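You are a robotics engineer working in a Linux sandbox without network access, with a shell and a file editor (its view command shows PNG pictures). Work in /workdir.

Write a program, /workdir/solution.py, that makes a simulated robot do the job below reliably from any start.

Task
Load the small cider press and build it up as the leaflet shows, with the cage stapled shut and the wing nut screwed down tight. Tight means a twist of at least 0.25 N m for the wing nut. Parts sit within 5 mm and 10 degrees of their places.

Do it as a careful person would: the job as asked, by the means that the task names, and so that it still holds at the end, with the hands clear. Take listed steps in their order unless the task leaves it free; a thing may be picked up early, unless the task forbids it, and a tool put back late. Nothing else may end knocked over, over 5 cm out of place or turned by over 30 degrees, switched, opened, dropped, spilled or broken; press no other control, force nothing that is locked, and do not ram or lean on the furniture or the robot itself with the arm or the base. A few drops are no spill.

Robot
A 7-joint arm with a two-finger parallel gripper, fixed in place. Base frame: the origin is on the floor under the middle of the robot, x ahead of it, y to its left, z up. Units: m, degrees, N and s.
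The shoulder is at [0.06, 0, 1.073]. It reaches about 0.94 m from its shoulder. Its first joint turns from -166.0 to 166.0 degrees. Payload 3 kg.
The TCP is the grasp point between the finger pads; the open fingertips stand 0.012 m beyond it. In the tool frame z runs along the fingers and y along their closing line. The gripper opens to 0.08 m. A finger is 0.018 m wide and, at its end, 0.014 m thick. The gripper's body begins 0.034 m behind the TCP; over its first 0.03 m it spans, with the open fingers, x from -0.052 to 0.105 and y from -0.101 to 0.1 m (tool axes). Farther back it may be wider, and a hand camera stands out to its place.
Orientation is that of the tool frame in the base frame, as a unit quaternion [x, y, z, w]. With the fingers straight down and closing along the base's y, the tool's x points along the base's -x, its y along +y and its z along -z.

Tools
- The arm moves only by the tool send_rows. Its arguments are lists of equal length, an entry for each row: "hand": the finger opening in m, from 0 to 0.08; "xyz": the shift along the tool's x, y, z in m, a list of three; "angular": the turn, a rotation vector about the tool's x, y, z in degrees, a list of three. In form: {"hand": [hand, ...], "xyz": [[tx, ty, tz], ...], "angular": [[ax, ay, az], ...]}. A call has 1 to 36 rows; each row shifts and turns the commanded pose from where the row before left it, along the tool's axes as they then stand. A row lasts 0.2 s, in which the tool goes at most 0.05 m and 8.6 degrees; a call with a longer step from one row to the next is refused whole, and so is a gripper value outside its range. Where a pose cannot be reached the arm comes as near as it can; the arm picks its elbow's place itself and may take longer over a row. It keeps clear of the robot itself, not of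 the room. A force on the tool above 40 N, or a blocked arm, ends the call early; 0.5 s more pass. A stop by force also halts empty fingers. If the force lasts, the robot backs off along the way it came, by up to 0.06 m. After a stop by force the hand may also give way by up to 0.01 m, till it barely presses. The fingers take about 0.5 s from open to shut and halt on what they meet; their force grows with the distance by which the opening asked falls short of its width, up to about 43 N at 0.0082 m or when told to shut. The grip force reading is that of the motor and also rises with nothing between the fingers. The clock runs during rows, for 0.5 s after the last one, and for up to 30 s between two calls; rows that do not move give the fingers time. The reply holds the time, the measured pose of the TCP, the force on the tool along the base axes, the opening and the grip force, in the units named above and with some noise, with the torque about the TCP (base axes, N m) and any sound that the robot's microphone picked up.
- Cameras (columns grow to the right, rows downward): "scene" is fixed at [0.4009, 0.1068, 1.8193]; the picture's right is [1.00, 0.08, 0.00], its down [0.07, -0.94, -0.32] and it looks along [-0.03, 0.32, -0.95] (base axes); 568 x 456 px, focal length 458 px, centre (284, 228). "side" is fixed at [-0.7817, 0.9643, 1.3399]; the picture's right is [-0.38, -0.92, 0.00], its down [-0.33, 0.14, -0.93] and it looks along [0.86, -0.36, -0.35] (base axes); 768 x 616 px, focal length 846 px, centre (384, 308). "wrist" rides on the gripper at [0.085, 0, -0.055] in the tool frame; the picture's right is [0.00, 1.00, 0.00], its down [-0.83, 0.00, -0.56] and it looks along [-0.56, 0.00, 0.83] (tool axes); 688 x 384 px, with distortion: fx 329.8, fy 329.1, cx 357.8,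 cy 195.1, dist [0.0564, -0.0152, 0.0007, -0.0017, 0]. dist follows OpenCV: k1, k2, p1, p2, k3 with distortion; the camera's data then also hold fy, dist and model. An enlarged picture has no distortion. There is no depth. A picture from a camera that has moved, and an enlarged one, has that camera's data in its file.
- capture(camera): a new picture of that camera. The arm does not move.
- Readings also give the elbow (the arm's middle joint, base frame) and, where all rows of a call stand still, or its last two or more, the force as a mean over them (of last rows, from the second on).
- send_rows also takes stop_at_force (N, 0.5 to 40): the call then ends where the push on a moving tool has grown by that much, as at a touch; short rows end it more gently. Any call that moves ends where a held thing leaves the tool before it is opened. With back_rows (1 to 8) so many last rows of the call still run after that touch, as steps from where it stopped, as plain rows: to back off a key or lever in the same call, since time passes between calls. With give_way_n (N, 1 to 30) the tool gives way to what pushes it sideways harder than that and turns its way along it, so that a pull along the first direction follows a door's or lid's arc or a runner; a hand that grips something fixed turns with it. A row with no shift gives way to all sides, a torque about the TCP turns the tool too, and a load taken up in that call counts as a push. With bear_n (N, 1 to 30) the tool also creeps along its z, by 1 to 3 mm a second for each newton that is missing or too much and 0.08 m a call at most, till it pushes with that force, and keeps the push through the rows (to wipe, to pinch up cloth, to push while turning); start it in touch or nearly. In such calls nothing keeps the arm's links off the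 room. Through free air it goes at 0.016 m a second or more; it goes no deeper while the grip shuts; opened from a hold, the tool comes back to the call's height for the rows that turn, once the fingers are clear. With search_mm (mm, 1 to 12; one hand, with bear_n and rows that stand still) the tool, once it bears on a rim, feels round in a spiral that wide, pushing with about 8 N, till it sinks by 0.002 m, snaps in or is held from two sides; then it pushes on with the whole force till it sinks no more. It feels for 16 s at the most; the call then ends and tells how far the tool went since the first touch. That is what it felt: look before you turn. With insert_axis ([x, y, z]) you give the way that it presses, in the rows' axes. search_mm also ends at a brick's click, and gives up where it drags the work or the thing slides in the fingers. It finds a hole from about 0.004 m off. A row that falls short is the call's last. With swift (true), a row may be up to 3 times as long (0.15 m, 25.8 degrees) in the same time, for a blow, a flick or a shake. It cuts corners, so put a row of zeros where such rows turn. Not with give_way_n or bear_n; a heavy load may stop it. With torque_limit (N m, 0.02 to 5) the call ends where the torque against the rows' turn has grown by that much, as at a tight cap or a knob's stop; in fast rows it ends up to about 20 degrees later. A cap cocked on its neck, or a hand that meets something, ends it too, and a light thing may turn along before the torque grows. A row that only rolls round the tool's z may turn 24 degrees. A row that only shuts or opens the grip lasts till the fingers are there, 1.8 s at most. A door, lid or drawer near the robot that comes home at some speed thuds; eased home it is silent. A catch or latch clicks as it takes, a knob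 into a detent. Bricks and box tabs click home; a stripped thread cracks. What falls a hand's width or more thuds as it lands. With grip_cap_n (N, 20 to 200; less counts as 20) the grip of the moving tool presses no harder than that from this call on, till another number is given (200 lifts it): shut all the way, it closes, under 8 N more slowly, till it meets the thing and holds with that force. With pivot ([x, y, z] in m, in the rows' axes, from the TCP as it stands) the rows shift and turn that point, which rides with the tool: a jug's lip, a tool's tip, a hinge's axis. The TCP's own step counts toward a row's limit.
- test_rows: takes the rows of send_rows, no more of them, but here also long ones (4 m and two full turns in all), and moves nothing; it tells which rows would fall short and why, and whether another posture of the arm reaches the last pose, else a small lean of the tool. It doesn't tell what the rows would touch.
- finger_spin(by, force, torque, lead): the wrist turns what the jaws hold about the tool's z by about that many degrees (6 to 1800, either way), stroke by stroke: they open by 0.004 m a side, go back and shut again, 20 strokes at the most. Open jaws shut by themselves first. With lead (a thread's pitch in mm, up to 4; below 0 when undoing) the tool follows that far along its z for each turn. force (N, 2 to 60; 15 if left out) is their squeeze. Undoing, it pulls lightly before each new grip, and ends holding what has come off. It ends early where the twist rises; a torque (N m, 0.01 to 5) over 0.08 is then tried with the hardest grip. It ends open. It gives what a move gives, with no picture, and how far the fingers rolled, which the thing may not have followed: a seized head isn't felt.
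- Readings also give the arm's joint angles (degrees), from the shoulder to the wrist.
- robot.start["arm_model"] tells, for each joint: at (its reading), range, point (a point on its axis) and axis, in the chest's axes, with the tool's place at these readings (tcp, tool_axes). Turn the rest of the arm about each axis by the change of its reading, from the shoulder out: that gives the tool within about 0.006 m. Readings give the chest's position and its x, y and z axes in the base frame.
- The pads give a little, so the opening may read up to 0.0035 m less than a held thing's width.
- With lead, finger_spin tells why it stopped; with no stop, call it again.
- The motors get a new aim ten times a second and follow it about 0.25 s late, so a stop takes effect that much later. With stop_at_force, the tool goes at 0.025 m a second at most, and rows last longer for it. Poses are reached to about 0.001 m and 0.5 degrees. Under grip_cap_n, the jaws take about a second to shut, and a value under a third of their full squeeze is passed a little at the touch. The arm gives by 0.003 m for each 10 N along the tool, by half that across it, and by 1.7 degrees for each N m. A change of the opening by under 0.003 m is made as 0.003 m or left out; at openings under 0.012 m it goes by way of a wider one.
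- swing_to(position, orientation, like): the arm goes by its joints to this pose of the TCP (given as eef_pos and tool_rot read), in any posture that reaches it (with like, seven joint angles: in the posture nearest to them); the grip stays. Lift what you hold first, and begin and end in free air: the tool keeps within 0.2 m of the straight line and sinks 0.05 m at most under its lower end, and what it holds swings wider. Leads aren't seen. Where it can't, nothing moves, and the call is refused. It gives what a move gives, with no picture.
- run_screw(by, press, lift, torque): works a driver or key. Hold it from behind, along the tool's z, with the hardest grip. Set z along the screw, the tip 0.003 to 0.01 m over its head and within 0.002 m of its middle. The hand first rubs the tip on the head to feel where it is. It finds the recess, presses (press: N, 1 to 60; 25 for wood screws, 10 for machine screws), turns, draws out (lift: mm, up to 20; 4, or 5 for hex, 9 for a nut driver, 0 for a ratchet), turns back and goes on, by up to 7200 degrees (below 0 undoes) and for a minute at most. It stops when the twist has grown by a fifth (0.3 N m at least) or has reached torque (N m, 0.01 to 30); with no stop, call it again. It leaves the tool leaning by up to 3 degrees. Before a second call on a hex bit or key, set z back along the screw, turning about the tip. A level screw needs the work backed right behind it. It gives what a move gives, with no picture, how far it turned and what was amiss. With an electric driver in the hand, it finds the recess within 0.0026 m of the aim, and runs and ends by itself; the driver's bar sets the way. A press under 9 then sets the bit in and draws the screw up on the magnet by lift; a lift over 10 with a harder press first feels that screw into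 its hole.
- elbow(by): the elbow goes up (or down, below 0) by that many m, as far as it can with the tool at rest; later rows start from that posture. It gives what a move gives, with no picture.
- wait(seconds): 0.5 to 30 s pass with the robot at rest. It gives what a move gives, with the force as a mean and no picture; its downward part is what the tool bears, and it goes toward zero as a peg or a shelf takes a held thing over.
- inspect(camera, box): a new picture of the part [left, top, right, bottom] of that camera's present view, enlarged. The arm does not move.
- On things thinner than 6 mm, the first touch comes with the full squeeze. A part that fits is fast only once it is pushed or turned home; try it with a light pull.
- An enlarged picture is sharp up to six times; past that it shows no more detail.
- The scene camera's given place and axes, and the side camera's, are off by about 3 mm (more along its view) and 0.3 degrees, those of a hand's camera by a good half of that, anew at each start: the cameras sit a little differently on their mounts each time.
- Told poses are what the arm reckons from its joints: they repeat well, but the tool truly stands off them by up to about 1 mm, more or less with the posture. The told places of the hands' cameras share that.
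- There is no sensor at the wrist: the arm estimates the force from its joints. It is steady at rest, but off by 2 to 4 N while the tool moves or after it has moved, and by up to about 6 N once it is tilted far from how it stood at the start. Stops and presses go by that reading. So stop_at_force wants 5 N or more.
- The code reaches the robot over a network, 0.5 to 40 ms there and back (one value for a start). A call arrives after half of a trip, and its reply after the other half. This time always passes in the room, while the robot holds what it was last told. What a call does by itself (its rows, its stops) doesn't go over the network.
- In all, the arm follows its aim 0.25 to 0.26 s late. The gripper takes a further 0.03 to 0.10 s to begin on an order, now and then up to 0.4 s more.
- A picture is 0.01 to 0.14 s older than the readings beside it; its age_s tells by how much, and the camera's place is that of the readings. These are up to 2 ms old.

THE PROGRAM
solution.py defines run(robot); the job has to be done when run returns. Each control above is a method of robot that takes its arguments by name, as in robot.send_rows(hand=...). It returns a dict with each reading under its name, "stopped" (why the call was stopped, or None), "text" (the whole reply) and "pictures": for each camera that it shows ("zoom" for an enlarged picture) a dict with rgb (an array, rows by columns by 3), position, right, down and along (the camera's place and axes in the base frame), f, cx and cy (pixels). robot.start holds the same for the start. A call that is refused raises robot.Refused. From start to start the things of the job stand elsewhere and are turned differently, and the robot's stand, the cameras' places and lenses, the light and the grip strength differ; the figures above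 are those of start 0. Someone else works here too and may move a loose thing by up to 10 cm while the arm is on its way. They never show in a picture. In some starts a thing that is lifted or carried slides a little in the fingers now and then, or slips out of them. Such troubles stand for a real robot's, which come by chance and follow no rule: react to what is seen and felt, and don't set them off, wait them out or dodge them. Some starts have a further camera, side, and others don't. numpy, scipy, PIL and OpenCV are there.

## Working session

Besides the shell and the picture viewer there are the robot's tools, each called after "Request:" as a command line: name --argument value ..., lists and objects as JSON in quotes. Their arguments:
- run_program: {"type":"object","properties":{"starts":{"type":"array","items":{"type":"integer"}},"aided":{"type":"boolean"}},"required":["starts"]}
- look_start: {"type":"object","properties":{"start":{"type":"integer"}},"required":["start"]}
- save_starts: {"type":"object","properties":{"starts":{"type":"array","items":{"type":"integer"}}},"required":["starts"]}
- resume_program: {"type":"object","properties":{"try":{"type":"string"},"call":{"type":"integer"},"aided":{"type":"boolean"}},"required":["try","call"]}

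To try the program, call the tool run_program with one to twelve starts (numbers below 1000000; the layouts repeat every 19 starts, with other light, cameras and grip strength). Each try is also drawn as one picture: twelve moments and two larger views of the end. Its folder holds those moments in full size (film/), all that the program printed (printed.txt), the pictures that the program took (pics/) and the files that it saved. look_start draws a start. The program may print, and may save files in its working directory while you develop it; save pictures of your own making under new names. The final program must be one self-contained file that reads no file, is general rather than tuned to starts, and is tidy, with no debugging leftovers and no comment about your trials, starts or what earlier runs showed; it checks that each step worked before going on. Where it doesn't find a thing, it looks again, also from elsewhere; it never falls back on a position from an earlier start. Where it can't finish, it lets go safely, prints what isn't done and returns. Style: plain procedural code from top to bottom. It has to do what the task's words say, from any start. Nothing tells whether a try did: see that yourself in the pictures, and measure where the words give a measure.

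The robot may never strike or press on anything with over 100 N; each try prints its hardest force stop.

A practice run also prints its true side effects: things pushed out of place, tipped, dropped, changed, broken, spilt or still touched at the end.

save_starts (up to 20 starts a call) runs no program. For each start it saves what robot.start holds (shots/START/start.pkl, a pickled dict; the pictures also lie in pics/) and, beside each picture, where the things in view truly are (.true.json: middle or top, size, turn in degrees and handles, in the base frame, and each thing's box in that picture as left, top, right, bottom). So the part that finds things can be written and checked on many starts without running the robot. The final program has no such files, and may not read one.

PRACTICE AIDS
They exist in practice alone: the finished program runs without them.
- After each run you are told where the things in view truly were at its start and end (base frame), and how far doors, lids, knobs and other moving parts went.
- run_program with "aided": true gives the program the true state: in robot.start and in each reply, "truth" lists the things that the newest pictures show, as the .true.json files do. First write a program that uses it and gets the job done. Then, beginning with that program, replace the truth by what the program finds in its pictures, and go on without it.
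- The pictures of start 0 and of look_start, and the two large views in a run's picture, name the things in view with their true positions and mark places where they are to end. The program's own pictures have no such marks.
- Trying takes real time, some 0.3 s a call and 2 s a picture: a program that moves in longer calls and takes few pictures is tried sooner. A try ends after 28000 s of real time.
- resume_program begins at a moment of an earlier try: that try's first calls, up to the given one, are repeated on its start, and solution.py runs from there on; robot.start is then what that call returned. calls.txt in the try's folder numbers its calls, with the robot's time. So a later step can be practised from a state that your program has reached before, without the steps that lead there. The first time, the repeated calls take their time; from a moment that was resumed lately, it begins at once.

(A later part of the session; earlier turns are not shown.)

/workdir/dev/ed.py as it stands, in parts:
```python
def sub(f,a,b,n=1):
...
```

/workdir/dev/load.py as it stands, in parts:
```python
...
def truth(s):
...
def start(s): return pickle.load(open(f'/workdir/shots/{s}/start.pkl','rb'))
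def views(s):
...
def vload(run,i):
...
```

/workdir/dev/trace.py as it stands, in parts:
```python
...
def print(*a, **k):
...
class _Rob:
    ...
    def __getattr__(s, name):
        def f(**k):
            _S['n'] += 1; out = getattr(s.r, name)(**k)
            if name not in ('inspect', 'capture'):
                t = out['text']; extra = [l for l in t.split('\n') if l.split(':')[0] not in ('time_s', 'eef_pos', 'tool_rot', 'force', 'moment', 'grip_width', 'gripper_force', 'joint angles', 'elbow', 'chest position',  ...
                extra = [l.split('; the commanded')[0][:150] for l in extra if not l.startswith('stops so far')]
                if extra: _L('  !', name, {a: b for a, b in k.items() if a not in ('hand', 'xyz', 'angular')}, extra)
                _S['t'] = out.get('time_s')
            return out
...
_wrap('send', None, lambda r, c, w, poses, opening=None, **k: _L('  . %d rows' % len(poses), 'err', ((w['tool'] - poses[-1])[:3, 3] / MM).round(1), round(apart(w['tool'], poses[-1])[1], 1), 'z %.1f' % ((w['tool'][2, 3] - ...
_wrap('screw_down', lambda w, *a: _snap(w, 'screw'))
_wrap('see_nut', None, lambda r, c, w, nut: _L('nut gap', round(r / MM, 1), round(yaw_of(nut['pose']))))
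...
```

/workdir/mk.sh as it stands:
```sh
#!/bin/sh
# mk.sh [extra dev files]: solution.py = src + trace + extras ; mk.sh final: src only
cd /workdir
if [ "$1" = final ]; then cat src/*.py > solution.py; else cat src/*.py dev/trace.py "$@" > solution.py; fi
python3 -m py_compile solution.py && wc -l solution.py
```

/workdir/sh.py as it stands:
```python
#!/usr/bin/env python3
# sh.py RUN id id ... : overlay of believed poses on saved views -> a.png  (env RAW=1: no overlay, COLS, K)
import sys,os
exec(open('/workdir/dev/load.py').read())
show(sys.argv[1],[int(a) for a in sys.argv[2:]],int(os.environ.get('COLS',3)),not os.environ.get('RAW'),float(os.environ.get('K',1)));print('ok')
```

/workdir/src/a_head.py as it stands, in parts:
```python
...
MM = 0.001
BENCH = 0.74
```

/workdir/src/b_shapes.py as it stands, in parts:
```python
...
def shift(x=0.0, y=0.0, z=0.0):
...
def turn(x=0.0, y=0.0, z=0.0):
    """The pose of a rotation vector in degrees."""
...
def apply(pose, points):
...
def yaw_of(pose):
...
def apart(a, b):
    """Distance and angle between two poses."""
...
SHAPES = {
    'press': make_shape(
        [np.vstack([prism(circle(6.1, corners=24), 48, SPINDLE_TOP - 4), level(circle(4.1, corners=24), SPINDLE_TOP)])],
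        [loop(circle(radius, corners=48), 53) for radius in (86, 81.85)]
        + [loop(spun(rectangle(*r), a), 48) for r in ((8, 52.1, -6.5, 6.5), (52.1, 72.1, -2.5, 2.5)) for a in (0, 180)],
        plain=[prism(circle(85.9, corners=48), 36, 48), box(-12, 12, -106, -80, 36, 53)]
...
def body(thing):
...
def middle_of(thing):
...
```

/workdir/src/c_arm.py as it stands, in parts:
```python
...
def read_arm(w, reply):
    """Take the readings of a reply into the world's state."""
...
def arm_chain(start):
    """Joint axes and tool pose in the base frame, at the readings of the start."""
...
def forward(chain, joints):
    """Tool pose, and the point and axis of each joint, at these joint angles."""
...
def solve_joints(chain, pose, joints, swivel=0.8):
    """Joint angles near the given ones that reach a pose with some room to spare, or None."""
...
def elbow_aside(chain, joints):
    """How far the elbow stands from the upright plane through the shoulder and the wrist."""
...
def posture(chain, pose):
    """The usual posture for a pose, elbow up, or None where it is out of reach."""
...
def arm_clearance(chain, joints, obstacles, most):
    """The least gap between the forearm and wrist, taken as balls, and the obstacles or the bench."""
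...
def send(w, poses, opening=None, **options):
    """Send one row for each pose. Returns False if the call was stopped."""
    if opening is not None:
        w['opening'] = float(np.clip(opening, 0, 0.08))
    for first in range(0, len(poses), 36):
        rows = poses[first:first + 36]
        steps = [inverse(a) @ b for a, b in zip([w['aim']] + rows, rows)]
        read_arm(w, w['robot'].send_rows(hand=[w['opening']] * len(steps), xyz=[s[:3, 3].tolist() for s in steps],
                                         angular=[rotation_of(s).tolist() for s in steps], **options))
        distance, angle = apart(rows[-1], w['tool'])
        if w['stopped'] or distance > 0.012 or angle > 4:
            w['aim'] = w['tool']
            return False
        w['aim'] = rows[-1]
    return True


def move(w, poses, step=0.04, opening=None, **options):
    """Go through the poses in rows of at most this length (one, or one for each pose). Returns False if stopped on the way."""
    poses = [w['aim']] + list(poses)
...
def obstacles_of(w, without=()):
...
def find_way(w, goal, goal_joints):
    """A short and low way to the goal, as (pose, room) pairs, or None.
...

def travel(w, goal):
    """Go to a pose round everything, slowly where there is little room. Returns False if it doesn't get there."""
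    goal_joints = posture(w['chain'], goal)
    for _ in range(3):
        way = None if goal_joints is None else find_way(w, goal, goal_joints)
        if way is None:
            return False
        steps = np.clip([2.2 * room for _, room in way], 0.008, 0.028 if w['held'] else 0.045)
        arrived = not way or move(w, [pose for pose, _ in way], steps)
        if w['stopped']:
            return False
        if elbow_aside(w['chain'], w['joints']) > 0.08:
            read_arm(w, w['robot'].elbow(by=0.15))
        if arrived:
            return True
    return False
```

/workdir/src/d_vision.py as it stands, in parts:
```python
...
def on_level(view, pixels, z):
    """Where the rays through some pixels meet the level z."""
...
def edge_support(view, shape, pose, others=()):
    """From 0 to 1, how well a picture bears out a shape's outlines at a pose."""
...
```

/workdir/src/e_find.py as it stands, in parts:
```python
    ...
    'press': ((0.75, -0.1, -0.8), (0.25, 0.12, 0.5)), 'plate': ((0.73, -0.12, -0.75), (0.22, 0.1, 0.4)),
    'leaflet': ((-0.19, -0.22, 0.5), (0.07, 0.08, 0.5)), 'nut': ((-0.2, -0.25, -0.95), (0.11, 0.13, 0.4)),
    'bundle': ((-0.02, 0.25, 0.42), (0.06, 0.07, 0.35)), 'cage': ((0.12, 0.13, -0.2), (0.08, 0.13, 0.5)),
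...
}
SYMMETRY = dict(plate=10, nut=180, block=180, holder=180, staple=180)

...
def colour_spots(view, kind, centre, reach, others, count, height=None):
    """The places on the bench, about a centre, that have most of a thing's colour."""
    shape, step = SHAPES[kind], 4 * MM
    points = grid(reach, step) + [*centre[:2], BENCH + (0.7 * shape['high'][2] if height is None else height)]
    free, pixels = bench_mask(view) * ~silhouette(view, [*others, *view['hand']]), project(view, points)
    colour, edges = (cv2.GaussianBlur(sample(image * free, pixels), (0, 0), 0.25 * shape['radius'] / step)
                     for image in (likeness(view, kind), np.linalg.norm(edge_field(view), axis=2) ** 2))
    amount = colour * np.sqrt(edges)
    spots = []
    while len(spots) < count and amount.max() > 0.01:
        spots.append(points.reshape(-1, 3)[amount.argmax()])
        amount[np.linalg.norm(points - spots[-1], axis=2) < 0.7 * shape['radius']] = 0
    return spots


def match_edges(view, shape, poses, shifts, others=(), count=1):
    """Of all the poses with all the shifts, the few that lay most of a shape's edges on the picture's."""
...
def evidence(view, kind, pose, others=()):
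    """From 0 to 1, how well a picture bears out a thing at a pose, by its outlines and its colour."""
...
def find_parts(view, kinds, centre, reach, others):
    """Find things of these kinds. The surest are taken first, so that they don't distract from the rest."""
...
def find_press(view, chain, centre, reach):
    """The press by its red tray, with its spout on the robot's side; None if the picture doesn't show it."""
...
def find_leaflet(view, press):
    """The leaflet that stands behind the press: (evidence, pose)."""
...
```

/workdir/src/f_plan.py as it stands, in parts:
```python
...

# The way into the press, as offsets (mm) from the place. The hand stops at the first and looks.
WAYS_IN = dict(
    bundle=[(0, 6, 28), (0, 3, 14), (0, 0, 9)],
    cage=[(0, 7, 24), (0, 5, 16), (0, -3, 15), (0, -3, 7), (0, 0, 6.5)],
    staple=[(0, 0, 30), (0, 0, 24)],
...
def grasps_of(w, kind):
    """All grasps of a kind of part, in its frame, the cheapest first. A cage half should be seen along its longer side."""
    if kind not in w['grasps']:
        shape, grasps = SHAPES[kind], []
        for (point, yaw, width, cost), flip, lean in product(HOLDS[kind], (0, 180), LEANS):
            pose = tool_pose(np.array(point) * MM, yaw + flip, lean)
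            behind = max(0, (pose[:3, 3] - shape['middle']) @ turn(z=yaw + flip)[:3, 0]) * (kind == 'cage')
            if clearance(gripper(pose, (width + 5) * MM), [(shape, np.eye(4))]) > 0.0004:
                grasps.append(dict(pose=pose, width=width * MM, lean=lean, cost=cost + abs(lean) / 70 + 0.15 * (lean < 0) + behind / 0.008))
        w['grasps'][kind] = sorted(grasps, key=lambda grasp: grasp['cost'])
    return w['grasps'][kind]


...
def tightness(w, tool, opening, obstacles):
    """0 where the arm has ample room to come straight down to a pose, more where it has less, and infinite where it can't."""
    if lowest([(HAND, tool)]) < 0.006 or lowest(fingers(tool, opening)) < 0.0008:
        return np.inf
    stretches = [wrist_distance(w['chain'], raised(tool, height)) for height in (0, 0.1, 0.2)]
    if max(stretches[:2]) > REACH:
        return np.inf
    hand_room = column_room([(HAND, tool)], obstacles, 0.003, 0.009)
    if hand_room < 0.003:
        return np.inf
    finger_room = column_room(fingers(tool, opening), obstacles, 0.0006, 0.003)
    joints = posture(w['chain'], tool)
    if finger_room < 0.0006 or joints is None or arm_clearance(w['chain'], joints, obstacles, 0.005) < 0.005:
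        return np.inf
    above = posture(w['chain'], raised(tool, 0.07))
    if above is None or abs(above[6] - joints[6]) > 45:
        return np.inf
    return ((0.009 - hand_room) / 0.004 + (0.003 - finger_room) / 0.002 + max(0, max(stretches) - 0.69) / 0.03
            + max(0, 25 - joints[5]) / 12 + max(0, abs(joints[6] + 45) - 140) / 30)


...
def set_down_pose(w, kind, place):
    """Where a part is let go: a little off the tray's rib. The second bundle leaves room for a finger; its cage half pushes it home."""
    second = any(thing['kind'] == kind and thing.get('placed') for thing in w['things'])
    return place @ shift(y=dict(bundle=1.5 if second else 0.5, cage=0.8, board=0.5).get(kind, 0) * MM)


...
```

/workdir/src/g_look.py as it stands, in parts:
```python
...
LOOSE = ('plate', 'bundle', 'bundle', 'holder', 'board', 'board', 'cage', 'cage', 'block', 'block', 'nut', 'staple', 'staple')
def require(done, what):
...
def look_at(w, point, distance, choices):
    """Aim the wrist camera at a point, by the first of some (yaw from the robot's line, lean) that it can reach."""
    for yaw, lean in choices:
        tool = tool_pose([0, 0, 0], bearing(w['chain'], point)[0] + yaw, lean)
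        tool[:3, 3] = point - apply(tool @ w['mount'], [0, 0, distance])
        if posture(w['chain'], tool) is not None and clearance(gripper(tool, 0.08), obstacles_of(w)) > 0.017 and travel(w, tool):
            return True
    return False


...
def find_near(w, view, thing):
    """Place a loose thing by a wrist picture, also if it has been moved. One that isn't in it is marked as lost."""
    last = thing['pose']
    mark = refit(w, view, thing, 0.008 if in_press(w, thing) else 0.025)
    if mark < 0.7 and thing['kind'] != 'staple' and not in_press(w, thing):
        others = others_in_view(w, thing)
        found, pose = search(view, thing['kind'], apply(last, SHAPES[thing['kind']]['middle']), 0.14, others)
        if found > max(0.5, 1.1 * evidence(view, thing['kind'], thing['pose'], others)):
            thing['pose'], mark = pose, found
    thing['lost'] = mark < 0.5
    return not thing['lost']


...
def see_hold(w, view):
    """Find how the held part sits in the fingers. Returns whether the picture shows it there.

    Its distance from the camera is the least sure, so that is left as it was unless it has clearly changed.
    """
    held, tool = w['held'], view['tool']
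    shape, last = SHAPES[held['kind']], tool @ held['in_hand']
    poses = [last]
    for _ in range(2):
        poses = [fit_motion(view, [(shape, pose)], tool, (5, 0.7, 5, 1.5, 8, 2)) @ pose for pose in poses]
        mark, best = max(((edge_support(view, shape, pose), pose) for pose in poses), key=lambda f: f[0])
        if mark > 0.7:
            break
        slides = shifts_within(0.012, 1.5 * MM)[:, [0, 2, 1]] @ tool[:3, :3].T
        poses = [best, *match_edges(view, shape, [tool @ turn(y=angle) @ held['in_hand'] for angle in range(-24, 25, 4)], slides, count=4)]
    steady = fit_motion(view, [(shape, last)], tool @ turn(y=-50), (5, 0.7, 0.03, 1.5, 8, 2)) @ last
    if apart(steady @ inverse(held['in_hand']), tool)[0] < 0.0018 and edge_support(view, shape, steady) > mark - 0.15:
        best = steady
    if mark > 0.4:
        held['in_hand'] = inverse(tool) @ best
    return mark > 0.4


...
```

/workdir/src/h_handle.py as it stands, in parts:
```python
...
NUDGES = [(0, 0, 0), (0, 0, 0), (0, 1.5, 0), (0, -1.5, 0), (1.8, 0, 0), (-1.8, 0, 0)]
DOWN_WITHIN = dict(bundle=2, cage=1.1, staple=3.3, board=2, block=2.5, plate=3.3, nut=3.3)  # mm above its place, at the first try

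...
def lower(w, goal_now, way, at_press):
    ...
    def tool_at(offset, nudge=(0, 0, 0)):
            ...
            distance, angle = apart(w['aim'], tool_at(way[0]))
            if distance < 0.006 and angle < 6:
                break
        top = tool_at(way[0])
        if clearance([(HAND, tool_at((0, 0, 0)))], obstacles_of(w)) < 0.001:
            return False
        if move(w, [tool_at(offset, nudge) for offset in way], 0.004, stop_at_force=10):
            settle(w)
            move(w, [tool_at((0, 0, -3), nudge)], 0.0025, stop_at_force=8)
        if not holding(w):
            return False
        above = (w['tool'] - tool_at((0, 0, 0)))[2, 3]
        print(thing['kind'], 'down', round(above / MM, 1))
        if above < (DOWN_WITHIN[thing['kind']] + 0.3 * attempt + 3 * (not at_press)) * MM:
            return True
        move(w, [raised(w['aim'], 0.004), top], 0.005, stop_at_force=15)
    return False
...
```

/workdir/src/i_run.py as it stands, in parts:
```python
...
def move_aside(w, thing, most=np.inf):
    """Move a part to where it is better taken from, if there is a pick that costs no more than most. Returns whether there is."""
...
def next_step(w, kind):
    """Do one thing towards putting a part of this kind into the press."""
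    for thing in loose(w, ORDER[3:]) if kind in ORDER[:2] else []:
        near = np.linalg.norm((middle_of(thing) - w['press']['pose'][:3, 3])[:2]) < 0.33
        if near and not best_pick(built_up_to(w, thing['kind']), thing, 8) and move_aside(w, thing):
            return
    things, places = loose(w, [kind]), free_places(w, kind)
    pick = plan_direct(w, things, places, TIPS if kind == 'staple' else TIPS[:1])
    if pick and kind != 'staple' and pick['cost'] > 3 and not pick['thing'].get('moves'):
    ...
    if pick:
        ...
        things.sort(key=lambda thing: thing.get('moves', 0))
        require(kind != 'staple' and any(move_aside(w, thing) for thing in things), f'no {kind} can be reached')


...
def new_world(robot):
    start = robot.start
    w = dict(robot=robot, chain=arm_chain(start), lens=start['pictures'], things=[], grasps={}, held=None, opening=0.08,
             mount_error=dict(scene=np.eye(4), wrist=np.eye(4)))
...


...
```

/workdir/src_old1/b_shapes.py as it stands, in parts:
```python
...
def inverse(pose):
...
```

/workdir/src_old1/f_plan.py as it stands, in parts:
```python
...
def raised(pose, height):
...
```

```bash
cd /workdir; awk -F'[][ ]' '$2>=243 && $2<=251' runs/023_start6/log.txt | grep -v hardest | cut -c1-190 | sed 's/^\[\([0-9]*\) [0-9]*s\]/\1/';  awk -F'[][ ]' '$2>=140 && $2<=160' runs/023_start5/log.txt | grep -v "press v" | cut -c1-170 | sed 's/^\[\([0-9]*\) [0-9]*s\]/\1/'; COLS=2 python3 sh.py 023_start6 59 61
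```

```text
243 hold v59 True [-12.8   0.2  -1. ] [ -0.2 -27.3   0.1] 0.64 w 0.0181
243 == bench [0.17 0.56]
245   . 44 rows err [ 2.4 -0.1  2.1] 1.9 z 54.2 F [-3.  -2.4  8.3] M [-0.66 -0.31 -0.38] w 0.0181 q [ 57  37  15 122 115  44  18]
246 hold v60 True [-0.5  0.1 -0.6] [-0.  -0.4 -0.1] 0.66 w 0.0181
247   . 5 rows err [ 3.5 -0.2 16.9] 3.3 z 53.2 F [-0.4 -1.1 -0.4] M [-0.03  0.12 -0.11] w 0.0181 q [ 58  37  15 121 115  43  19]
247 PRINT block down 22.9
248   . 3 rows err [0.2 0.5 4.3] 0.7 z 56.6 F [-0.2 -1.6  7.9] M [-0.58 -0.01  0.02] w 0.0181 q [ 57  37  16 122 115  46  18]
249   . 1 rows err [0.3 0.5 4.2] 0.6 z 56.5 F [ 0.3  -1.04  6.98] M [-0.48 -0.01  0.04] w 0.0181 q [ 57  37  16 122 115  46  18]
250 hold v61 True [ 0.  -0.  -0.1] [ 0.1  0.1 -0.1] 0.66 w 0.0181
251   . 5 rows err [-0.5  0.7 19.8] 0.6 z 56.1 F [-2.8  0.2 -0.8] M [ 0.16  0.13 -0.22] w 0.0181 q [ 56  37  16 122 115  46  18]
251 PRINT block down 25.8
140 refit v32 cage 0.87 [ 0.3 -0.2 -0. ] [ 0.  -0.   0.3]
140 PRINT cage True [ 0.3  0.6 -0. ] 0.3
140 == pick cage [0.422, 0.59, 0.786] at [ 0. 61. 86.] lean 0 skew (0, 0) cost 0.0 aside [0. 0. 0.] t 216.6
141   . 27 rows err [-0.2  0.   0.1] 0.3 z 156.1 F [-0.9 -0.4  0.5] M [ 0.05 -0.15 -0.12] w 0.0139 q [  27   50   44   85  -37   61 -118]
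142   ! elbow {'by': 0.15} ['out of reach, approached as far as the arm can: row 1']
143   . 1 rows err [ 0.  -0.3  0.2] 0.4 z 156.2 F [-0.11  0.14  0.89] M [-0.14 -0.04  0.13] w 0.0228 q [  41   42   24   86  -19   55 -126]
144 refit v33 cage 0.83 [-0.7  0.2  0. ] [-0.   0.   0.1]
145   . 10 rows err [-0.4 -1.  -0.3] 0.4 z 113.7 F [-0.7  0.   0.8] M [-0.05 -0.02  0.12] w 0.0228 q [  42   46   23   87  -21   51 -125]
146 refit v34 cage 0.77 [-0.   0.2  0. ] [-0.  0.  0.]
147   . 6 rows err [-0.2 -0.6 -0.7] 0.4 z 85.3 F [ 0.7 -0.9 -0.3] M [0.08 0.1  0.12] w 0.0228 q [  42   49   22   86  -22   49 -125]
148   . 2 rows err [ 0.3 -1.   0.2] 0.3 z 86.2 F [ 0.4 -1.1 -0.3] M [0.09 0.05 0.03] w 0.0228 q [  42   49   22   86  -22   49 -125]
149   . 2 rows err [-0.5  0.1  0.2] 0.6 z 86.2 F [ 0.  -1.7 -0.6] M [0.1  0.01 0.03] w 0.0228 q [  43   49   22   85  -22   50 -125]
150   . 1 rows err [-0.5  0.   0.2] 0.6 z 86.2 F [-0.02 -1.74 -0.5 ] M [0.11 0.03 0.03] w 0.0088 q [  43   49   22   86  -22   50 -125]
151   . 7 rows err [-0.8  0.6  0.3] 0.6 z 119.3 F [-0.6 -0.9 -3. ] M [ 0.12  0.04 -0.09] w 0.0088 q [  42   46   23   86  -21   53 -126]
152 hold v35 True [-0.2 -0.6 -0.2] [-0.2 -0.2 -0.2] 0.76 w 0.0088
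152 == bench [0.44 0.57]
153   . 6 rows err [-0.5  1.  -0.1] 0.6 z 107.9 F [-0.7 -0.5 -0.3] M [ 0.06 -0.17  0.14] w 0.0 q [ 46  52  16  73 -15  57 -93]
154   . 1 rows err [ 0.1  0.  -0.3] 0.6 z 107.7 F [-0.42 -0.65  0.03] M [ 0.15 -0.06  0.1 ] w 0.0299 q [ 46  52  16  73 -15  57 -93]
154 == look round ['cage'] t 241.3
155   . 5 rows err [0.2 0.5 0.1] 0.6 z 133.1 F [ 0.6 -0.6 -0.5] M [ 0.07  0.04 -0.01] w 0.0299 q [ 46  50  16  73 -14  59 -93]
156   . 2 rows err [0.1 0.5 0.5] 0.6 z 160.5 F [ 1.  -0.6 -0.8] M [0.03 0.05 0.06] w 0.0299 q [ 46  48  17  73 -14  62 -94]
157   . 13 rows err [0.5 1.8 0.4] 0.3 z 254.6 F [-1.7  0.2 -2.2] M [-0.25 -0.23 -0.05] w 0.0299 q [57 40 -1 68  0 87  0]
158 found v36 [('cage', [0.453, 0.588, 0.786], -19, None)]
158 == pick cage [0.453, 0.588, 0.786] at [ 0. 61. 86.] lean 45 skew (0, 0) cost 3.6 aside [0. 0. 0.] t 246.9
159   . 12 rows err [0.2 1.5 0.9] 0.5 z 156.9 F [ 0.2 -0.6 -1.2] M [ 0.05 -0.08 -0.22] w 0.0299 q [45 62  3 51 37 90 58]
160   . 1 rows err [0.4 1.1 0.6] 0.4 z 156.6 F [ 0.83 -0.28 -0.64] M [ 0.01 -0.09 -0.06] w 0.0231 q [45 62  3 51 37 90 58]
ok
```

View /workdir/a.png

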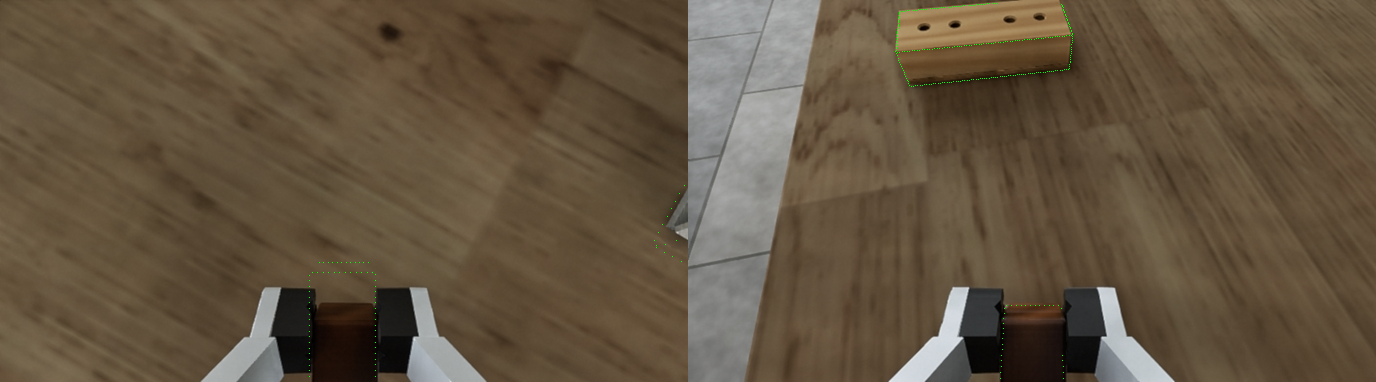

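```bash
cd /workdir && sed -n '150,158p' runs/023_start5/calls.txt | cut -c1-200; grep -h "left the tool\|heard" runs/02[23]*/log.txt | cut -c1-160
```

```text
150 236.6 s send_rows
151 238.5 s send_rows
152 238.5 s inspect
153 240.3 s send_rows
154 241.3 s send_rows
155 242.8 s send_rows
156 243.7 s send_rows
157 246.9 s send_rows
158 246.9 s inspect
[26 74s]   ! send_rows {} ['stopped in row 4: the held thing left the tool']
[209 406s]   ! send_rows {} ['heard: thud', 'stopped in row 17: the held thing left the tool']
[181 391s]   ! send_rows {} ['stopped in row 7: the held thing left the tool']
[367 728s]   ! send_rows {} ['heard: thud', 'stopped in row 16: the held thing left the tool']
```

```bash
cd /workdir && cp -r src src_old2 && python3 - <<'E'
exec(open('dev/ed.py').read())
# A: elbow
sub('c_arm.py','''        w['aim'] = rows[-1]
    return True
''','''        w['aim'] = rows[-1]
        if 'leant on' in w['said']:
            w['stopped'] = 'the arm touched something'
            return False
    return True
''')
a=open('src/c_arm.py').read();i=a.index('def travel(')
open('src/c_arm.py','w').write(a[:i]+'''def set_elbow(w):
    """Bring the elbow, which drifts as the tool moves, back to its usual place. Small swings keep the tool where it is."""
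    chain, aim, first = w['chain'], w['aim'], w['joints']
    usual = posture(chain, aim)
    if usual is None or np.linalg.norm(forward(chain, usual)[1] - forward(chain, first)[1], axis=1)[3:5] @ [0.25, 1] < 0.012:
        return
    for share in np.linspace(0, 1, int(np.abs(usual - first).max() / 12) + 2)[1:]:
        like = solve_joints(chain, aim, first + share * (usual - first))
        if like is None or np.abs(like - w['joints']).max() > 25 or w['stopped']:
            return
        try:
            read_arm(w, w['robot'].swing_to(position=aim[:3, 3].tolist(), like=like.tolist(),
                                            orientation=Rotation.from_matrix(aim[:3, :3]).as_quat().tolist()))
        except w['robot'].Refused:
            return
        w['aim'] = w['tool'] if w['stopped'] else aim


def safe_stretch(w, way):
    """How many steps of a way the arm can take before its drifting elbow has to be brought back."""
    chain, joints, obstacles = w['chain'], w['joints'], obstacles_of(w)
    for count, (pose, _) in enumerate(way):
        joints = solve_joints(chain, pose, joints, swivel=0.95)
        if count and (joints is None or elbow_aside(chain, joints) > 0.12):
            return count
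        if joints is None:
            return 1
        room = arm_clearance(chain, joints, obstacles, 0.015)
        usual = posture(chain, pose) if room < 0.015 else None
        if usual is not None and arm_clearance(chain, usual, obstacles, 0.02) > room + 0.004:
            return max(1, count)
    return len(way)


def travel(w, goal):
    """Go to a pose round everything, slowly where there is little room. Returns False if it doesn't get there."""
    goal_joints = posture(w['chain'], goal)
    for _ in range(3):
        way, arrived = None if goal_joints is None else find_way(w, goal, goal_joints), True
        if way is None:
            return False
        while way and arrived:
            count = safe_stretch(w, way)
            poses, rooms = zip(*way[:count])
            way, arrived = way[count:], move(w, poses, np.clip(2.2 * np.array(rooms), 0.008, 0.028 if w['held'] else 0.045))
            if not w['stopped']:
                set_elbow(w)
            if w['stopped']:
                return False
        if arrived:
            return True
    return False
''')
sub('f_plan.py','''    if finger_room < 0.0006 or joints is None or arm_clearance(w['chain'], joints, obstacles, 0.005) < 0.005:
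        return np.inf
''','''    arm_room = 0 if joints is None else arm_clearance(w['chain'], joints, obstacles, 0.02)
    if finger_room < 0.0006 or arm_room < 0.005:
        return np.inf
''')
sub('f_plan.py','''(0.003 - finger_room) / 0.002 + max(0, max(stretches) - 0.69) / 0.03
            + max(0, 25''','''(0.003 - finger_room) / 0.002 + (0.02 - arm_room) / 0.01
            + max(0, max(stretches) - 0.69) / 0.03 + max(0, 25''')
# B: cage landing
sub('f_plan.py',"(0, -3, 7), (0, 0, 6.5)]","(0, -3, 7), (0, 2, 6.5)]")
sub('f_plan.py',"# The way into the press, as offsets (mm) from the place. The hand stops at the first and looks.",
"# The way into the press, as offsets (mm) from the place. The hand stops at the first and looks, and goes straight down from the last.\n# A cage half pushes its bundle home, and comes down well clear of the tray's rib.")
sub('f_plan.py','''    """Where a part is let go: a little off the tray's rib. The second bundle leaves room for a finger; its cage half pushes it home."""
    second = any(thing['kind'] == kind and thing.get('placed') for thing in w['things'])
    return place @ shift(y=dict(bundle=1.5 if second else 0.5, cage=0.8, board=0.5).get(kind, 0) * MM)
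''','''    """Where a part is let go: a little off the tray's rib. The second bundle leaves room for a finger beside the first."""
    offset = dict(bundle=0.8, cage=0.7, board=0.5).get(kind, 0) * MM
    for first in w['things']:
        if kind == first['kind'] == 'bundle' and first.get('placed'):
            ends = apply(inverse(place) @ first['pose'], [[-0.025, 0, 0], [0.025, 0, 0]])
            offset = np.clip(0.0032 + ends[:, 1].max(), 0.001, 0.005)
    return place @ shift(y=offset)
''')
sub('h_handle.py',"            move(w, [tool_at((0, 0, -3), nudge)], 0.0025, stop_at_force=8)","            move(w, [tool_at((*way[-1][:2], -3), nudge)], 0.0025, stop_at_force=8)")
sub('h_handle.py',"cage=1.1,","cage=1.5,")
sub('h_handle.py','''* MM:
            return True
        move(w, [raised(w['aim'], 0.004), top]''','''* MM:
            if at_press and thing['kind'] == 'cage':
                move(w, [tool_at((0, 0, max(above, 0) / MM + 0.4))], 0.001, stop_at_force=8)
            return True
        move(w, [raised(w['aim'], 0.004), top]''')
# D
sub('e_find.py',"    amount = colour * np.sqrt(edges)\n","    amount = colour * np.sqrt(edges) * (np.linalg.norm(points[..., :2], axis=2) < FARTHEST)\n")
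sub('e_find.py',"SYMMETRY = dict(","FARTHEST = 1.02  # nothing farther from the robot's middle could be reached\nSYMMETRY = dict(")
sub('e_find.py',"'nut': ((-0.2, -0.25, -0.95), (0.11, 0.13, 0.4))","'nut': ((-0.2, -0.25, -1.1), (0.11, 0.13, 0.5))")
# E
sub('g_look.py','''    thing['lost'] = mark < 0.5
''','''    if thing['kind'] == 'plate':
        thing['pose'] = thing['pose'] @ turn(z=yaw_of(last) - yaw_of(thing['pose']))
    thing['lost'] = mark < 0.5
''')
# F
sub('g_look.py','''        mark, best = max(((edge_support(view, shape, pose), pose) for pose in poses), key=lambda f: f[0])
        if mark > 0.7:''','''        mark, best = max(((edge_support(view, shape, pose), pose) for pose in poses), key=lambda f: f[0] - apart(f[1], last)[1] / 150)
        if mark > 0.7:''')
sub('g_look.py',"for angle in range(-24, 25, 4)], slides, count=4)]","for angle in range(-24, 25, 4)], slides, count=4),\n                 *match_edges(view, shape, [last], slides)]")
sub('f_plan.py',"A cage half should be seen along its longer side.","A long part should be seen along its longer side.")
sub('f_plan.py',"turn(z=yaw + flip)[:3, 0]) * (kind == 'cage')","turn(z=yaw + flip)[:3, 0]) * dict(cage=1, block=0.2).get(kind, 0)")
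sub('i_run.py','''        require(kind != 'staple' and any(move_aside(w, thing) for thing in things), f'no {kind} can be reached')
''','''        if kind == 'staple' or not any(move_aside(w, thing) for thing in things):
            w['doubts'] += 1
            require(w['doubts'] < 4, f'no {kind} can be reached')
            for thing in things:
                thing['lost'] = True
''')
sub('i_run.py',"held=None, opening=0.08,","held=None, opening=0.08, doubts=0,")
E
cat > dev/t18.py <<'E'
# survey detector on every saved scene mosaic
exec(open('/workdir/dev/load.py').read())
import time,re,multiprocessing as mp
cv2.setNumThreads(1)
def one(job):
    name,s=job;t0=time.time();T=truth(s%19) if s<19 else None
    v=views(s)['V']['scene'] if name=='old' else vload(name,1);v.setdefault('hand',[]);v.setdefault('camera','scene');ch=arm_chain(start(s%19))
    P=find_press(v,ch,on_level(v,v['centre'],BENCH)[0],0.5);m,Lf=find_leaflet(v,P)
    others=[(SHAPES['press'],P),(SHAPES['leaflet'],Lf)];line=f"{name} {s} |"
    F=find_parts(v,list(LOOSE[:-2]),P[:3,3],.62,others)
    for f in F:
        kind,p=f['kind'],f['pose'];S=SYMMETRY.get(kind,360)
        e=min((np.linalg.norm(middle_of(t)-middle_of(f)),abs((yaw_of(inverse(t['pose'])@p)+S/2)%S-S/2)) for t in truth(s%19) if t['kind']==kind)
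        mk=evidence(v,kind,p,others+[body(g) for g in F if g is not f])
        if mk<.55 or e[0]>.014 or e[1]>6: line+=f" {kind[:2]}{mk:.2f}"+('' if e[0]<.014 and e[1]<6 else f"!!{e[0]:.3f},{e[1]:.0f}")
    print(line,len(F),f'{time.time()-t0:.0f}s',flush=True)
jobs=[('old',s) for s in range(19)] if len(sys.argv)<2 else [(d.split('/')[-1],int(d.split('start')[-1])) for a in sys.argv[1:] for d in sorted(glob.glob(f'/workdir/runs/{a}*'))]
with mp.Pool(2) as p:p.map(one,jobs,1)
E
export OMP_NUM_THREADS=1 OPENBLAS_NUM_THREADS=1; nproc; python3 dev/t18.py; python3 dev/t18.py 022 023
```

```text
1
old 1 | bu0.46 11 17s
old 0 | ho0.47 11 21s
old 2 | 11 11s
old 3 | 11 13s
old 4 | bl0.69!!0.006,7 11 11s
old 6 | 11 11s
old 5 | ho0.41 11 19s
old 8 | 11 10s
old 7 | 11 21s
old 9 | 11 12s
old 10 | ho0.53 11 11s
old 11 | 11 11s
old 12 | 11 14s
old 13 | pl0.51 bl0.46 11 14s
old 14 | 11 11s
old 15 | 11 12s
old 17 | 11 12s
old 16 | ho0.42 bl0.50!!0.004,8 11 24s
old 18 | ho0.51 11 12s
022_start2 2 | 11 11s
022_start1 1 | bu0.46 11 16s
022_start3 3 | 11 11s
022_start4 4 | 11 11s
023_start11 11 | 11 11s
023_start6 6 | 11 11s
023_start5 5 | ho0.41 11 17s
023_start8 8 | 11 9s
023_start7 7 | ho0.54 11 20s
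023_start9 9 | 11 12s
```

```bash
cd /workdir && sed -i "s/^_wrap('screw_down'/_wrap('set_elbow', lambda w: (_S['n'], w['joints']), lambda r, c, w: _S['n'] > c[0] and _L('  . elbow', c[1].round().astype(int), w['joints'].round().astype(int), _d(w['aim'], w['tool'])))\n&/" dev/trace.py && sed -i "s/if not l.startswith('stops so far')/if not l.startswith(('stops so far', 'hardest press'))/" dev/trace.py && ./mk.sh
```

```text
1834 solution.py
```

Request:
run_program --starts '[19,21,25,26,28,29]'

```text
start 19: the program ran to its end; ended at 710 s after 447 calls; force stops 0; side effects: none; picture: runs/027_start19/film.png
truly, at the start (base frame, m): pulp bundle middle [0.225, 0.496, 0.771], turned 134.0 degrees; cage half middle [0.272, 0.8, 0.786], turned 117.0 degrees; cage staple middle [0.041, 0.727, 0.767], turned -15.0 degrees; half-moon board middle [0.25, 0.625, 0.758], turned -130.0 degrees; press block middle [0.144, 0.688, 0.75], turned 43.0 degrees; pulp bundle middle [0.568, 0.146, 0.771], turned -121.0 degrees; cage half middle [0.497, 0.56, 0.786], turned 47.0 degrees; cage staple middle [0.056, 0.781, 0.767], turned -15.0 degrees; half-moon board middle [0.5, 0.422, 0.758], turned -133.0 degrees; press block middle [0.463, 0.234, 0.75], turned 111.0 degrees; pressure plate middle [0.649, 0.433, 0.75], turned 67.0 degrees; wing nut middle [0.601, 0.273, 0.755], turned -73.0 degrees
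truly, at the end (base frame, m): pulp bundle middle [0.332, 0.544, 0.815], turned 135.0 degrees; cage half middle [0.328, 0.541, 0.83], turned 134.0 degrees; cage staple middle [0.406, 0.511, 0.871], turned -44.0 degrees; half-moon board middle [0.376, 0.587, 0.864], turned -45.0 degrees; press block middle [0.368, 0.552, 0.888], turned -44.0 degrees; pulp bundle middle [0.375, 0.587, 0.815], turned -45.0 degrees; cage half middle [0.378, 0.59, 0.83], turned -46.0 degrees; cage staple middle [0.3, 0.62, 0.871], turned -45.0 degrees; half-moon board middle [0.332, 0.543, 0.864], turned 135.0 degrees; press block middle [0.343, 0.581, 0.887], turned 63.0 degrees; pressure plate middle [0.353, 0.565, 0.908], turned 81.0 degrees; wing nut middle [0.353, 0.566, 0.934], turned -90.0 degrees; leaflet middle [0.597, 0.786, 0.873], turned -53.0 degrees
The press is built up and the wing nut is tight.

start 21: the program ran to its end; ended at 650 s after 393 calls; force stops 0; side effects: none; picture: runs/027_start21/film.png
truly, at the start (base frame, m): pulp bundle middle [0.92, 0.022, 0.771], turned -30.0 degrees; cage half middle [0.729, -0.381, 0.786], turned -39.0 degrees; cage staple middle [0.847, -0.078, 0.767], turned -136.0 degrees; half-moon board middle [0.691, -0.155, 0.758], turned -2.0 degrees; press block middle [0.755, -0.026, 0.75], turned 40.0 degrees; pulp bundle middle [0.338, -0.57, 0.771], turned 134.0 degrees; cage half middle [0.565, -0.533, 0.786], turned -31.0 degrees; cage staple middle [0.886, -0.118, 0.767], turned -136.0 degrees; half-moon board middle [0.414, -0.446, 0.758], turned -4.0 degrees; press block middle [0.428, -0.205, 0.75], turned 117.0 degrees; pressure plate middle [0.207, -0.603, 0.75], turned 154.0 degrees; wing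 nut middle [0.395, -0.317, 0.755], turned -174.0 degrees
truly, at the end (base frame, m): pulp bundle middle [0.587, -0.375, 0.815], turned -135.0 degrees; cage half middle [0.59, -0.379, 0.83], turned -135.0 degrees; cage staple middle [0.511, -0.409, 0.871], turned -135.0 degrees; half-moon board middle [0.587, -0.376, 0.864], turned -135.0 degrees; press block middle [0.552, -0.366, 0.888], turned 44.0 degrees; pulp bundle middle [0.543, -0.331, 0.815], turned 45.0 degrees; cage half middle [0.54, -0.33, 0.83], turned 45.0 degrees; cage staple middle [0.619, -0.301, 0.871], turned 48.0 degrees; half-moon board middle [0.543, -0.331, 0.864], turned 45.0 degrees; press block middle [0.58, -0.34, 0.888], turned 44.0 degrees; pressure plate middle [0.565, -0.354, 0.908], turned -139.0 degrees; wing nut middle [0.566, -0.354, 0.934], turned 179.0 degrees; leaflet middle [0.79, -0.642, 0.873], turned -134.0 degrees
The press is built up and the wing nut is tight.

start 25: the program ran to its end; ended at 661 s after 416 calls; force stops 0; side effects: none; picture: runs/027_start25/film.png
truly, at the start (base frame, m): pulp bundle middle [0.218, 0.456, 0.771], turned 129.0 degrees; cage half middle [0.345, 0.686, 0.786], turned 149.0 degrees; cage staple middle [-0.001, 0.723, 0.767], turned -49.0 degrees; half-moon board middle [0.217, 0.636, 0.758], turned 117.0 degrees; press block middle [0.358, 0.808, 0.75], turned 32.0 degrees; pulp bundle middle [0.43, 0.258, 0.771], turned -36.0 degrees; cage half middle [0.6, 0.467, 0.786], turned 132.0 degrees; cage staple middle [0.041, 0.76, 0.767], turned -49.0 degrees; half-moon board middle [0.481, 0.384, 0.758], turned 15.0 degrees; press block middle [0.675, 0.131, 0.75], turned -145.0 degrees; pressure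 plate middle [0.539, 0.193, 0.75], turned -136.0 degrees; wing nut middle [0.67, 0.37, 0.755], turned -142.0 degrees
truly, at the end (base frame, m): pulp bundle middle [0.366, 0.509, 0.815], turned 134.0 degrees; cage half middle [0.414, 0.555, 0.83], turned -45.0 degrees; cage staple middle [0.335, 0.583, 0.871], turned -47.0 degrees; half-moon board middle [0.367, 0.508, 0.864], turned 135.0 degrees; press block middle [0.376, 0.544, 0.888], turned -45.0 degrees; pulp bundle middle [0.411, 0.552, 0.815], turned -45.0 degrees; cage half middle [0.364, 0.505, 0.83], turned 136.0 degrees; cage staple middle [0.443, 0.477, 0.871], turned -47.0 degrees; half-moon board middle [0.413, 0.553, 0.864], turned -45.0 degrees; press block middle [0.403, 0.517, 0.888], turned -45.0 degrees; pressure plate middle [0.389, 0.531, 0.908], turned -121.0 degrees; wing nut middle [0.389, 0.53, 0.934], turned -148.0 degrees; leaflet middle [0.695, 0.725, 0.873], turned -49.0 degrees
The press is built up and the wing nut is tight.

start 26: the program ran to its end; ended at 649 s after 426 calls; force stops 0; side effects: none; picture: runs/027_start26/film.png
truly, at the start (base frame, m): pulp bundle middle [0.293, 0.429, 0.771], turned 150.0 degrees; cage half middle [0.554, 0.575, 0.786], turned -47.0 degrees; cage staple middle [0.284, 0.623, 0.767], turned -10.0 degrees; half-moon board middle [0.189, 0.746, 0.758], turned -117.0 degrees; press block middle [0.082, 0.637, 0.75], turned -128.0 degrees; pulp bundle middle [0.519, 0.189, 0.771], turned 124.0 degrees; cage half middle [0.662, 0.386, 0.786], turned -37.0 degrees; cage staple middle [0.294, 0.678, 0.767], turned -10.0 degrees; half-moon board middle [0.574, 0.307, 0.758], turned -77.0 degrees; press block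 middle [0.378, 0.309, 0.75], turned 46.0 degrees; pressure plate middle [0.764, 0.18, 0.75], turned 123.0 degrees; wing nut middle [0.689, 0.498, 0.755], turned -24.0 degrees; staple block middle [0.289, 0.651, 0.753], turned -10.0 degrees
truly, at the end (base frame, m): pulp bundle middle [0.482, 0.483, 0.815], turned -45.0 degrees; cage half middle [0.484, 0.485, 0.83], turned -46.0 degrees; cage staple middle [0.405, 0.515, 0.871], turned -46.0 degrees; half-moon board middle [0.437, 0.439, 0.864], turned 135.0 degrees; press block middle [0.473, 0.448, 0.888], turned -46.0 degrees; pulp bundle middle [0.437, 0.437, 0.815], turned 135.0 degrees; cage half middle [0.434, 0.436, 0.83], turned 135.0 degrees; cage staple middle [0.513, 0.408, 0.871], turned 133.0 degrees; half-moon board middle [0.482, 0.483, 0.864], turned -45.0 degrees; press block middle [0.447, 0.475, 0.888], turned 134.0 degrees; pressure plate middle [0.46, 0.461, 0.908], turned 111.0 degrees; wing nut middle [0.46, 0.46, 0.934], turned 0.0 degrees; staple block middle [0.289, 0.651, 0.753], turned -10.0 degrees; leaflet middle [0.72, 0.68, 0.873], turned -49.0 degrees
The press is built up and the wing nut is tight.

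start 28: the program ran to its end; ended at 672 s after 438 calls; force stops 0; side effects: none; picture: runs/027_start28/film.png
truly, at the start (base frame, m): pulp bundle middle [0.542, 0.254, 0.771], turned 71.0 degrees; cage half middle [0.84, 0.386, 0.786], turned -31.0 degrees; cage staple middle [0.619, 0.449, 0.767], turned -103.0 degrees; half-moon board middle [0.869, 0.214, 0.758], turned -136.0 degrees; press block middle [0.667, 0.211, 0.75], turned -83.0 degrees; pulp bundle middle [0.625, -0.129, 0.771], turned -123.0 degrees; cage half middle [0.844, 0.032, 0.786], turned -122.0 degrees; cage staple middle [0.673, 0.436, 0.767], turned -103.0 degrees; half-moon board middle [0.61, -0.285, 0.758], turned -39.0 degrees; press block middle [0.581, 0.106, 0.75], turned 113.0 degrees; pressure plate middle [0.785, -0.355, 0.75], turned 161.0 degrees; wing nut middle [0.81, -0.148, 0.755], turned -53.0 degrees
truly, at the end (base frame, m): pulp bundle middle [0.669, 0.049, 0.815], turned 90.0 degrees; cage half middle [0.735, 0.051, 0.83], turned -90.0 degrees; cage staple middle [0.7, 0.126, 0.871], turned 94.0 degrees; half-moon board middle [0.732, 0.051, 0.864], turned -90.0 degrees; press block middle [0.701, 0.07, 0.888], turned -89.0 degrees; pulp bundle middle [0.732, 0.05, 0.815], turned -90.0 degrees; cage half middle [0.665, 0.05, 0.83], turned 90.0 degrees; cage staple middle [0.7, -0.026, 0.871], turned -86.0 degrees; half-moon board middle [0.668, 0.05, 0.864], turned 90.0 degrees; press block middle [0.7, 0.03, 0.888], turned 91.0 degrees; pressure plate middle [0.7, 0.05, 0.908], turned 149.0 degrees; wing nut middle [0.7, 0.05, 0.934], turned -43.0 degrees; leaflet middle [1.05, 0.055, 0.873], turned -93.0 degrees
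The press is built up and the wing nut is tight.

start 29: the program ran to its end; ended at 349 s after 249 calls; force stops 0; side effects: none; picture: runs/027_start29/film.png
truly, at the start (base frame, m): pulp bundle middle [0.4, 0.383, 0.771], turned 67.0 degrees; cage half middle [0.359, 0.776, 0.786], turned -50.0 degrees; cage staple middle [0.174, 0.595, 0.767], turned -68.0 degrees; half-moon board middle [0.338, 0.477, 0.758], turned -155.0 degrees; press block middle [0.155, 0.711, 0.75], turned 104.0 degrees; pulp bundle middle [0.536, 0.246, 0.771], turned -125.0 degrees; cage half middle [0.793, 0.352, 0.786], turned 128.0 degrees; cage staple middle [0.226, 0.616, 0.767], turned -68.0 degrees; half-moon board middle [0.653, 0.326, 0.758], turned 145.0 degrees; press block middle [0.629, 0.154, 0.75], turned 118.0 degrees; pressure plate middle [0.708, 0.039, 0.75], turned -44.0 degrees; wing nut middle [0.789, 0.087, 0.755], turned -109.0 degrees
truly, at the end (base frame, m): pulp bundle middle [0.509, 0.438, 0.815], turned 134.0 degrees; cage half middle [0.555, 0.483, 0.83], turned -45.0 degrees; cage staple middle [0.197, 0.506, 0.745], turned -118.0 degrees; half-moon board middle [0.338, 0.477, 0.758], turned -155.0 degrees; press block middle [0.155, 0.711, 0.75], turned 104.0 degrees; pulp bundle middle [0.552, 0.482, 0.815], turned -44.0 degrees; cage half middle [0.508, 0.434, 0.83], turned 135.0 degrees; cage staple middle [0.478, 0.513, 0.871], turned 139.0 degrees; half-moon board middle [0.653, 0.326, 0.758], turned 145.0 degrees; press block middle [0.629, 0.154, 0.75], turned 118.0 degrees; pressure plate middle [0.708, 0.039, 0.75], turned -44.0 degrees; wing nut middle [0.789, 0.087, 0.755], turned -109.0 degrees; staple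 block middle [0.2, 0.605, 0.753], turned -69.0 degrees; leaflet middle [0.739, 0.712, 0.873], turned -49.0 degrees
Not done: not found: staple. Still to be fitted: staple, board, block, plate, nut.
```

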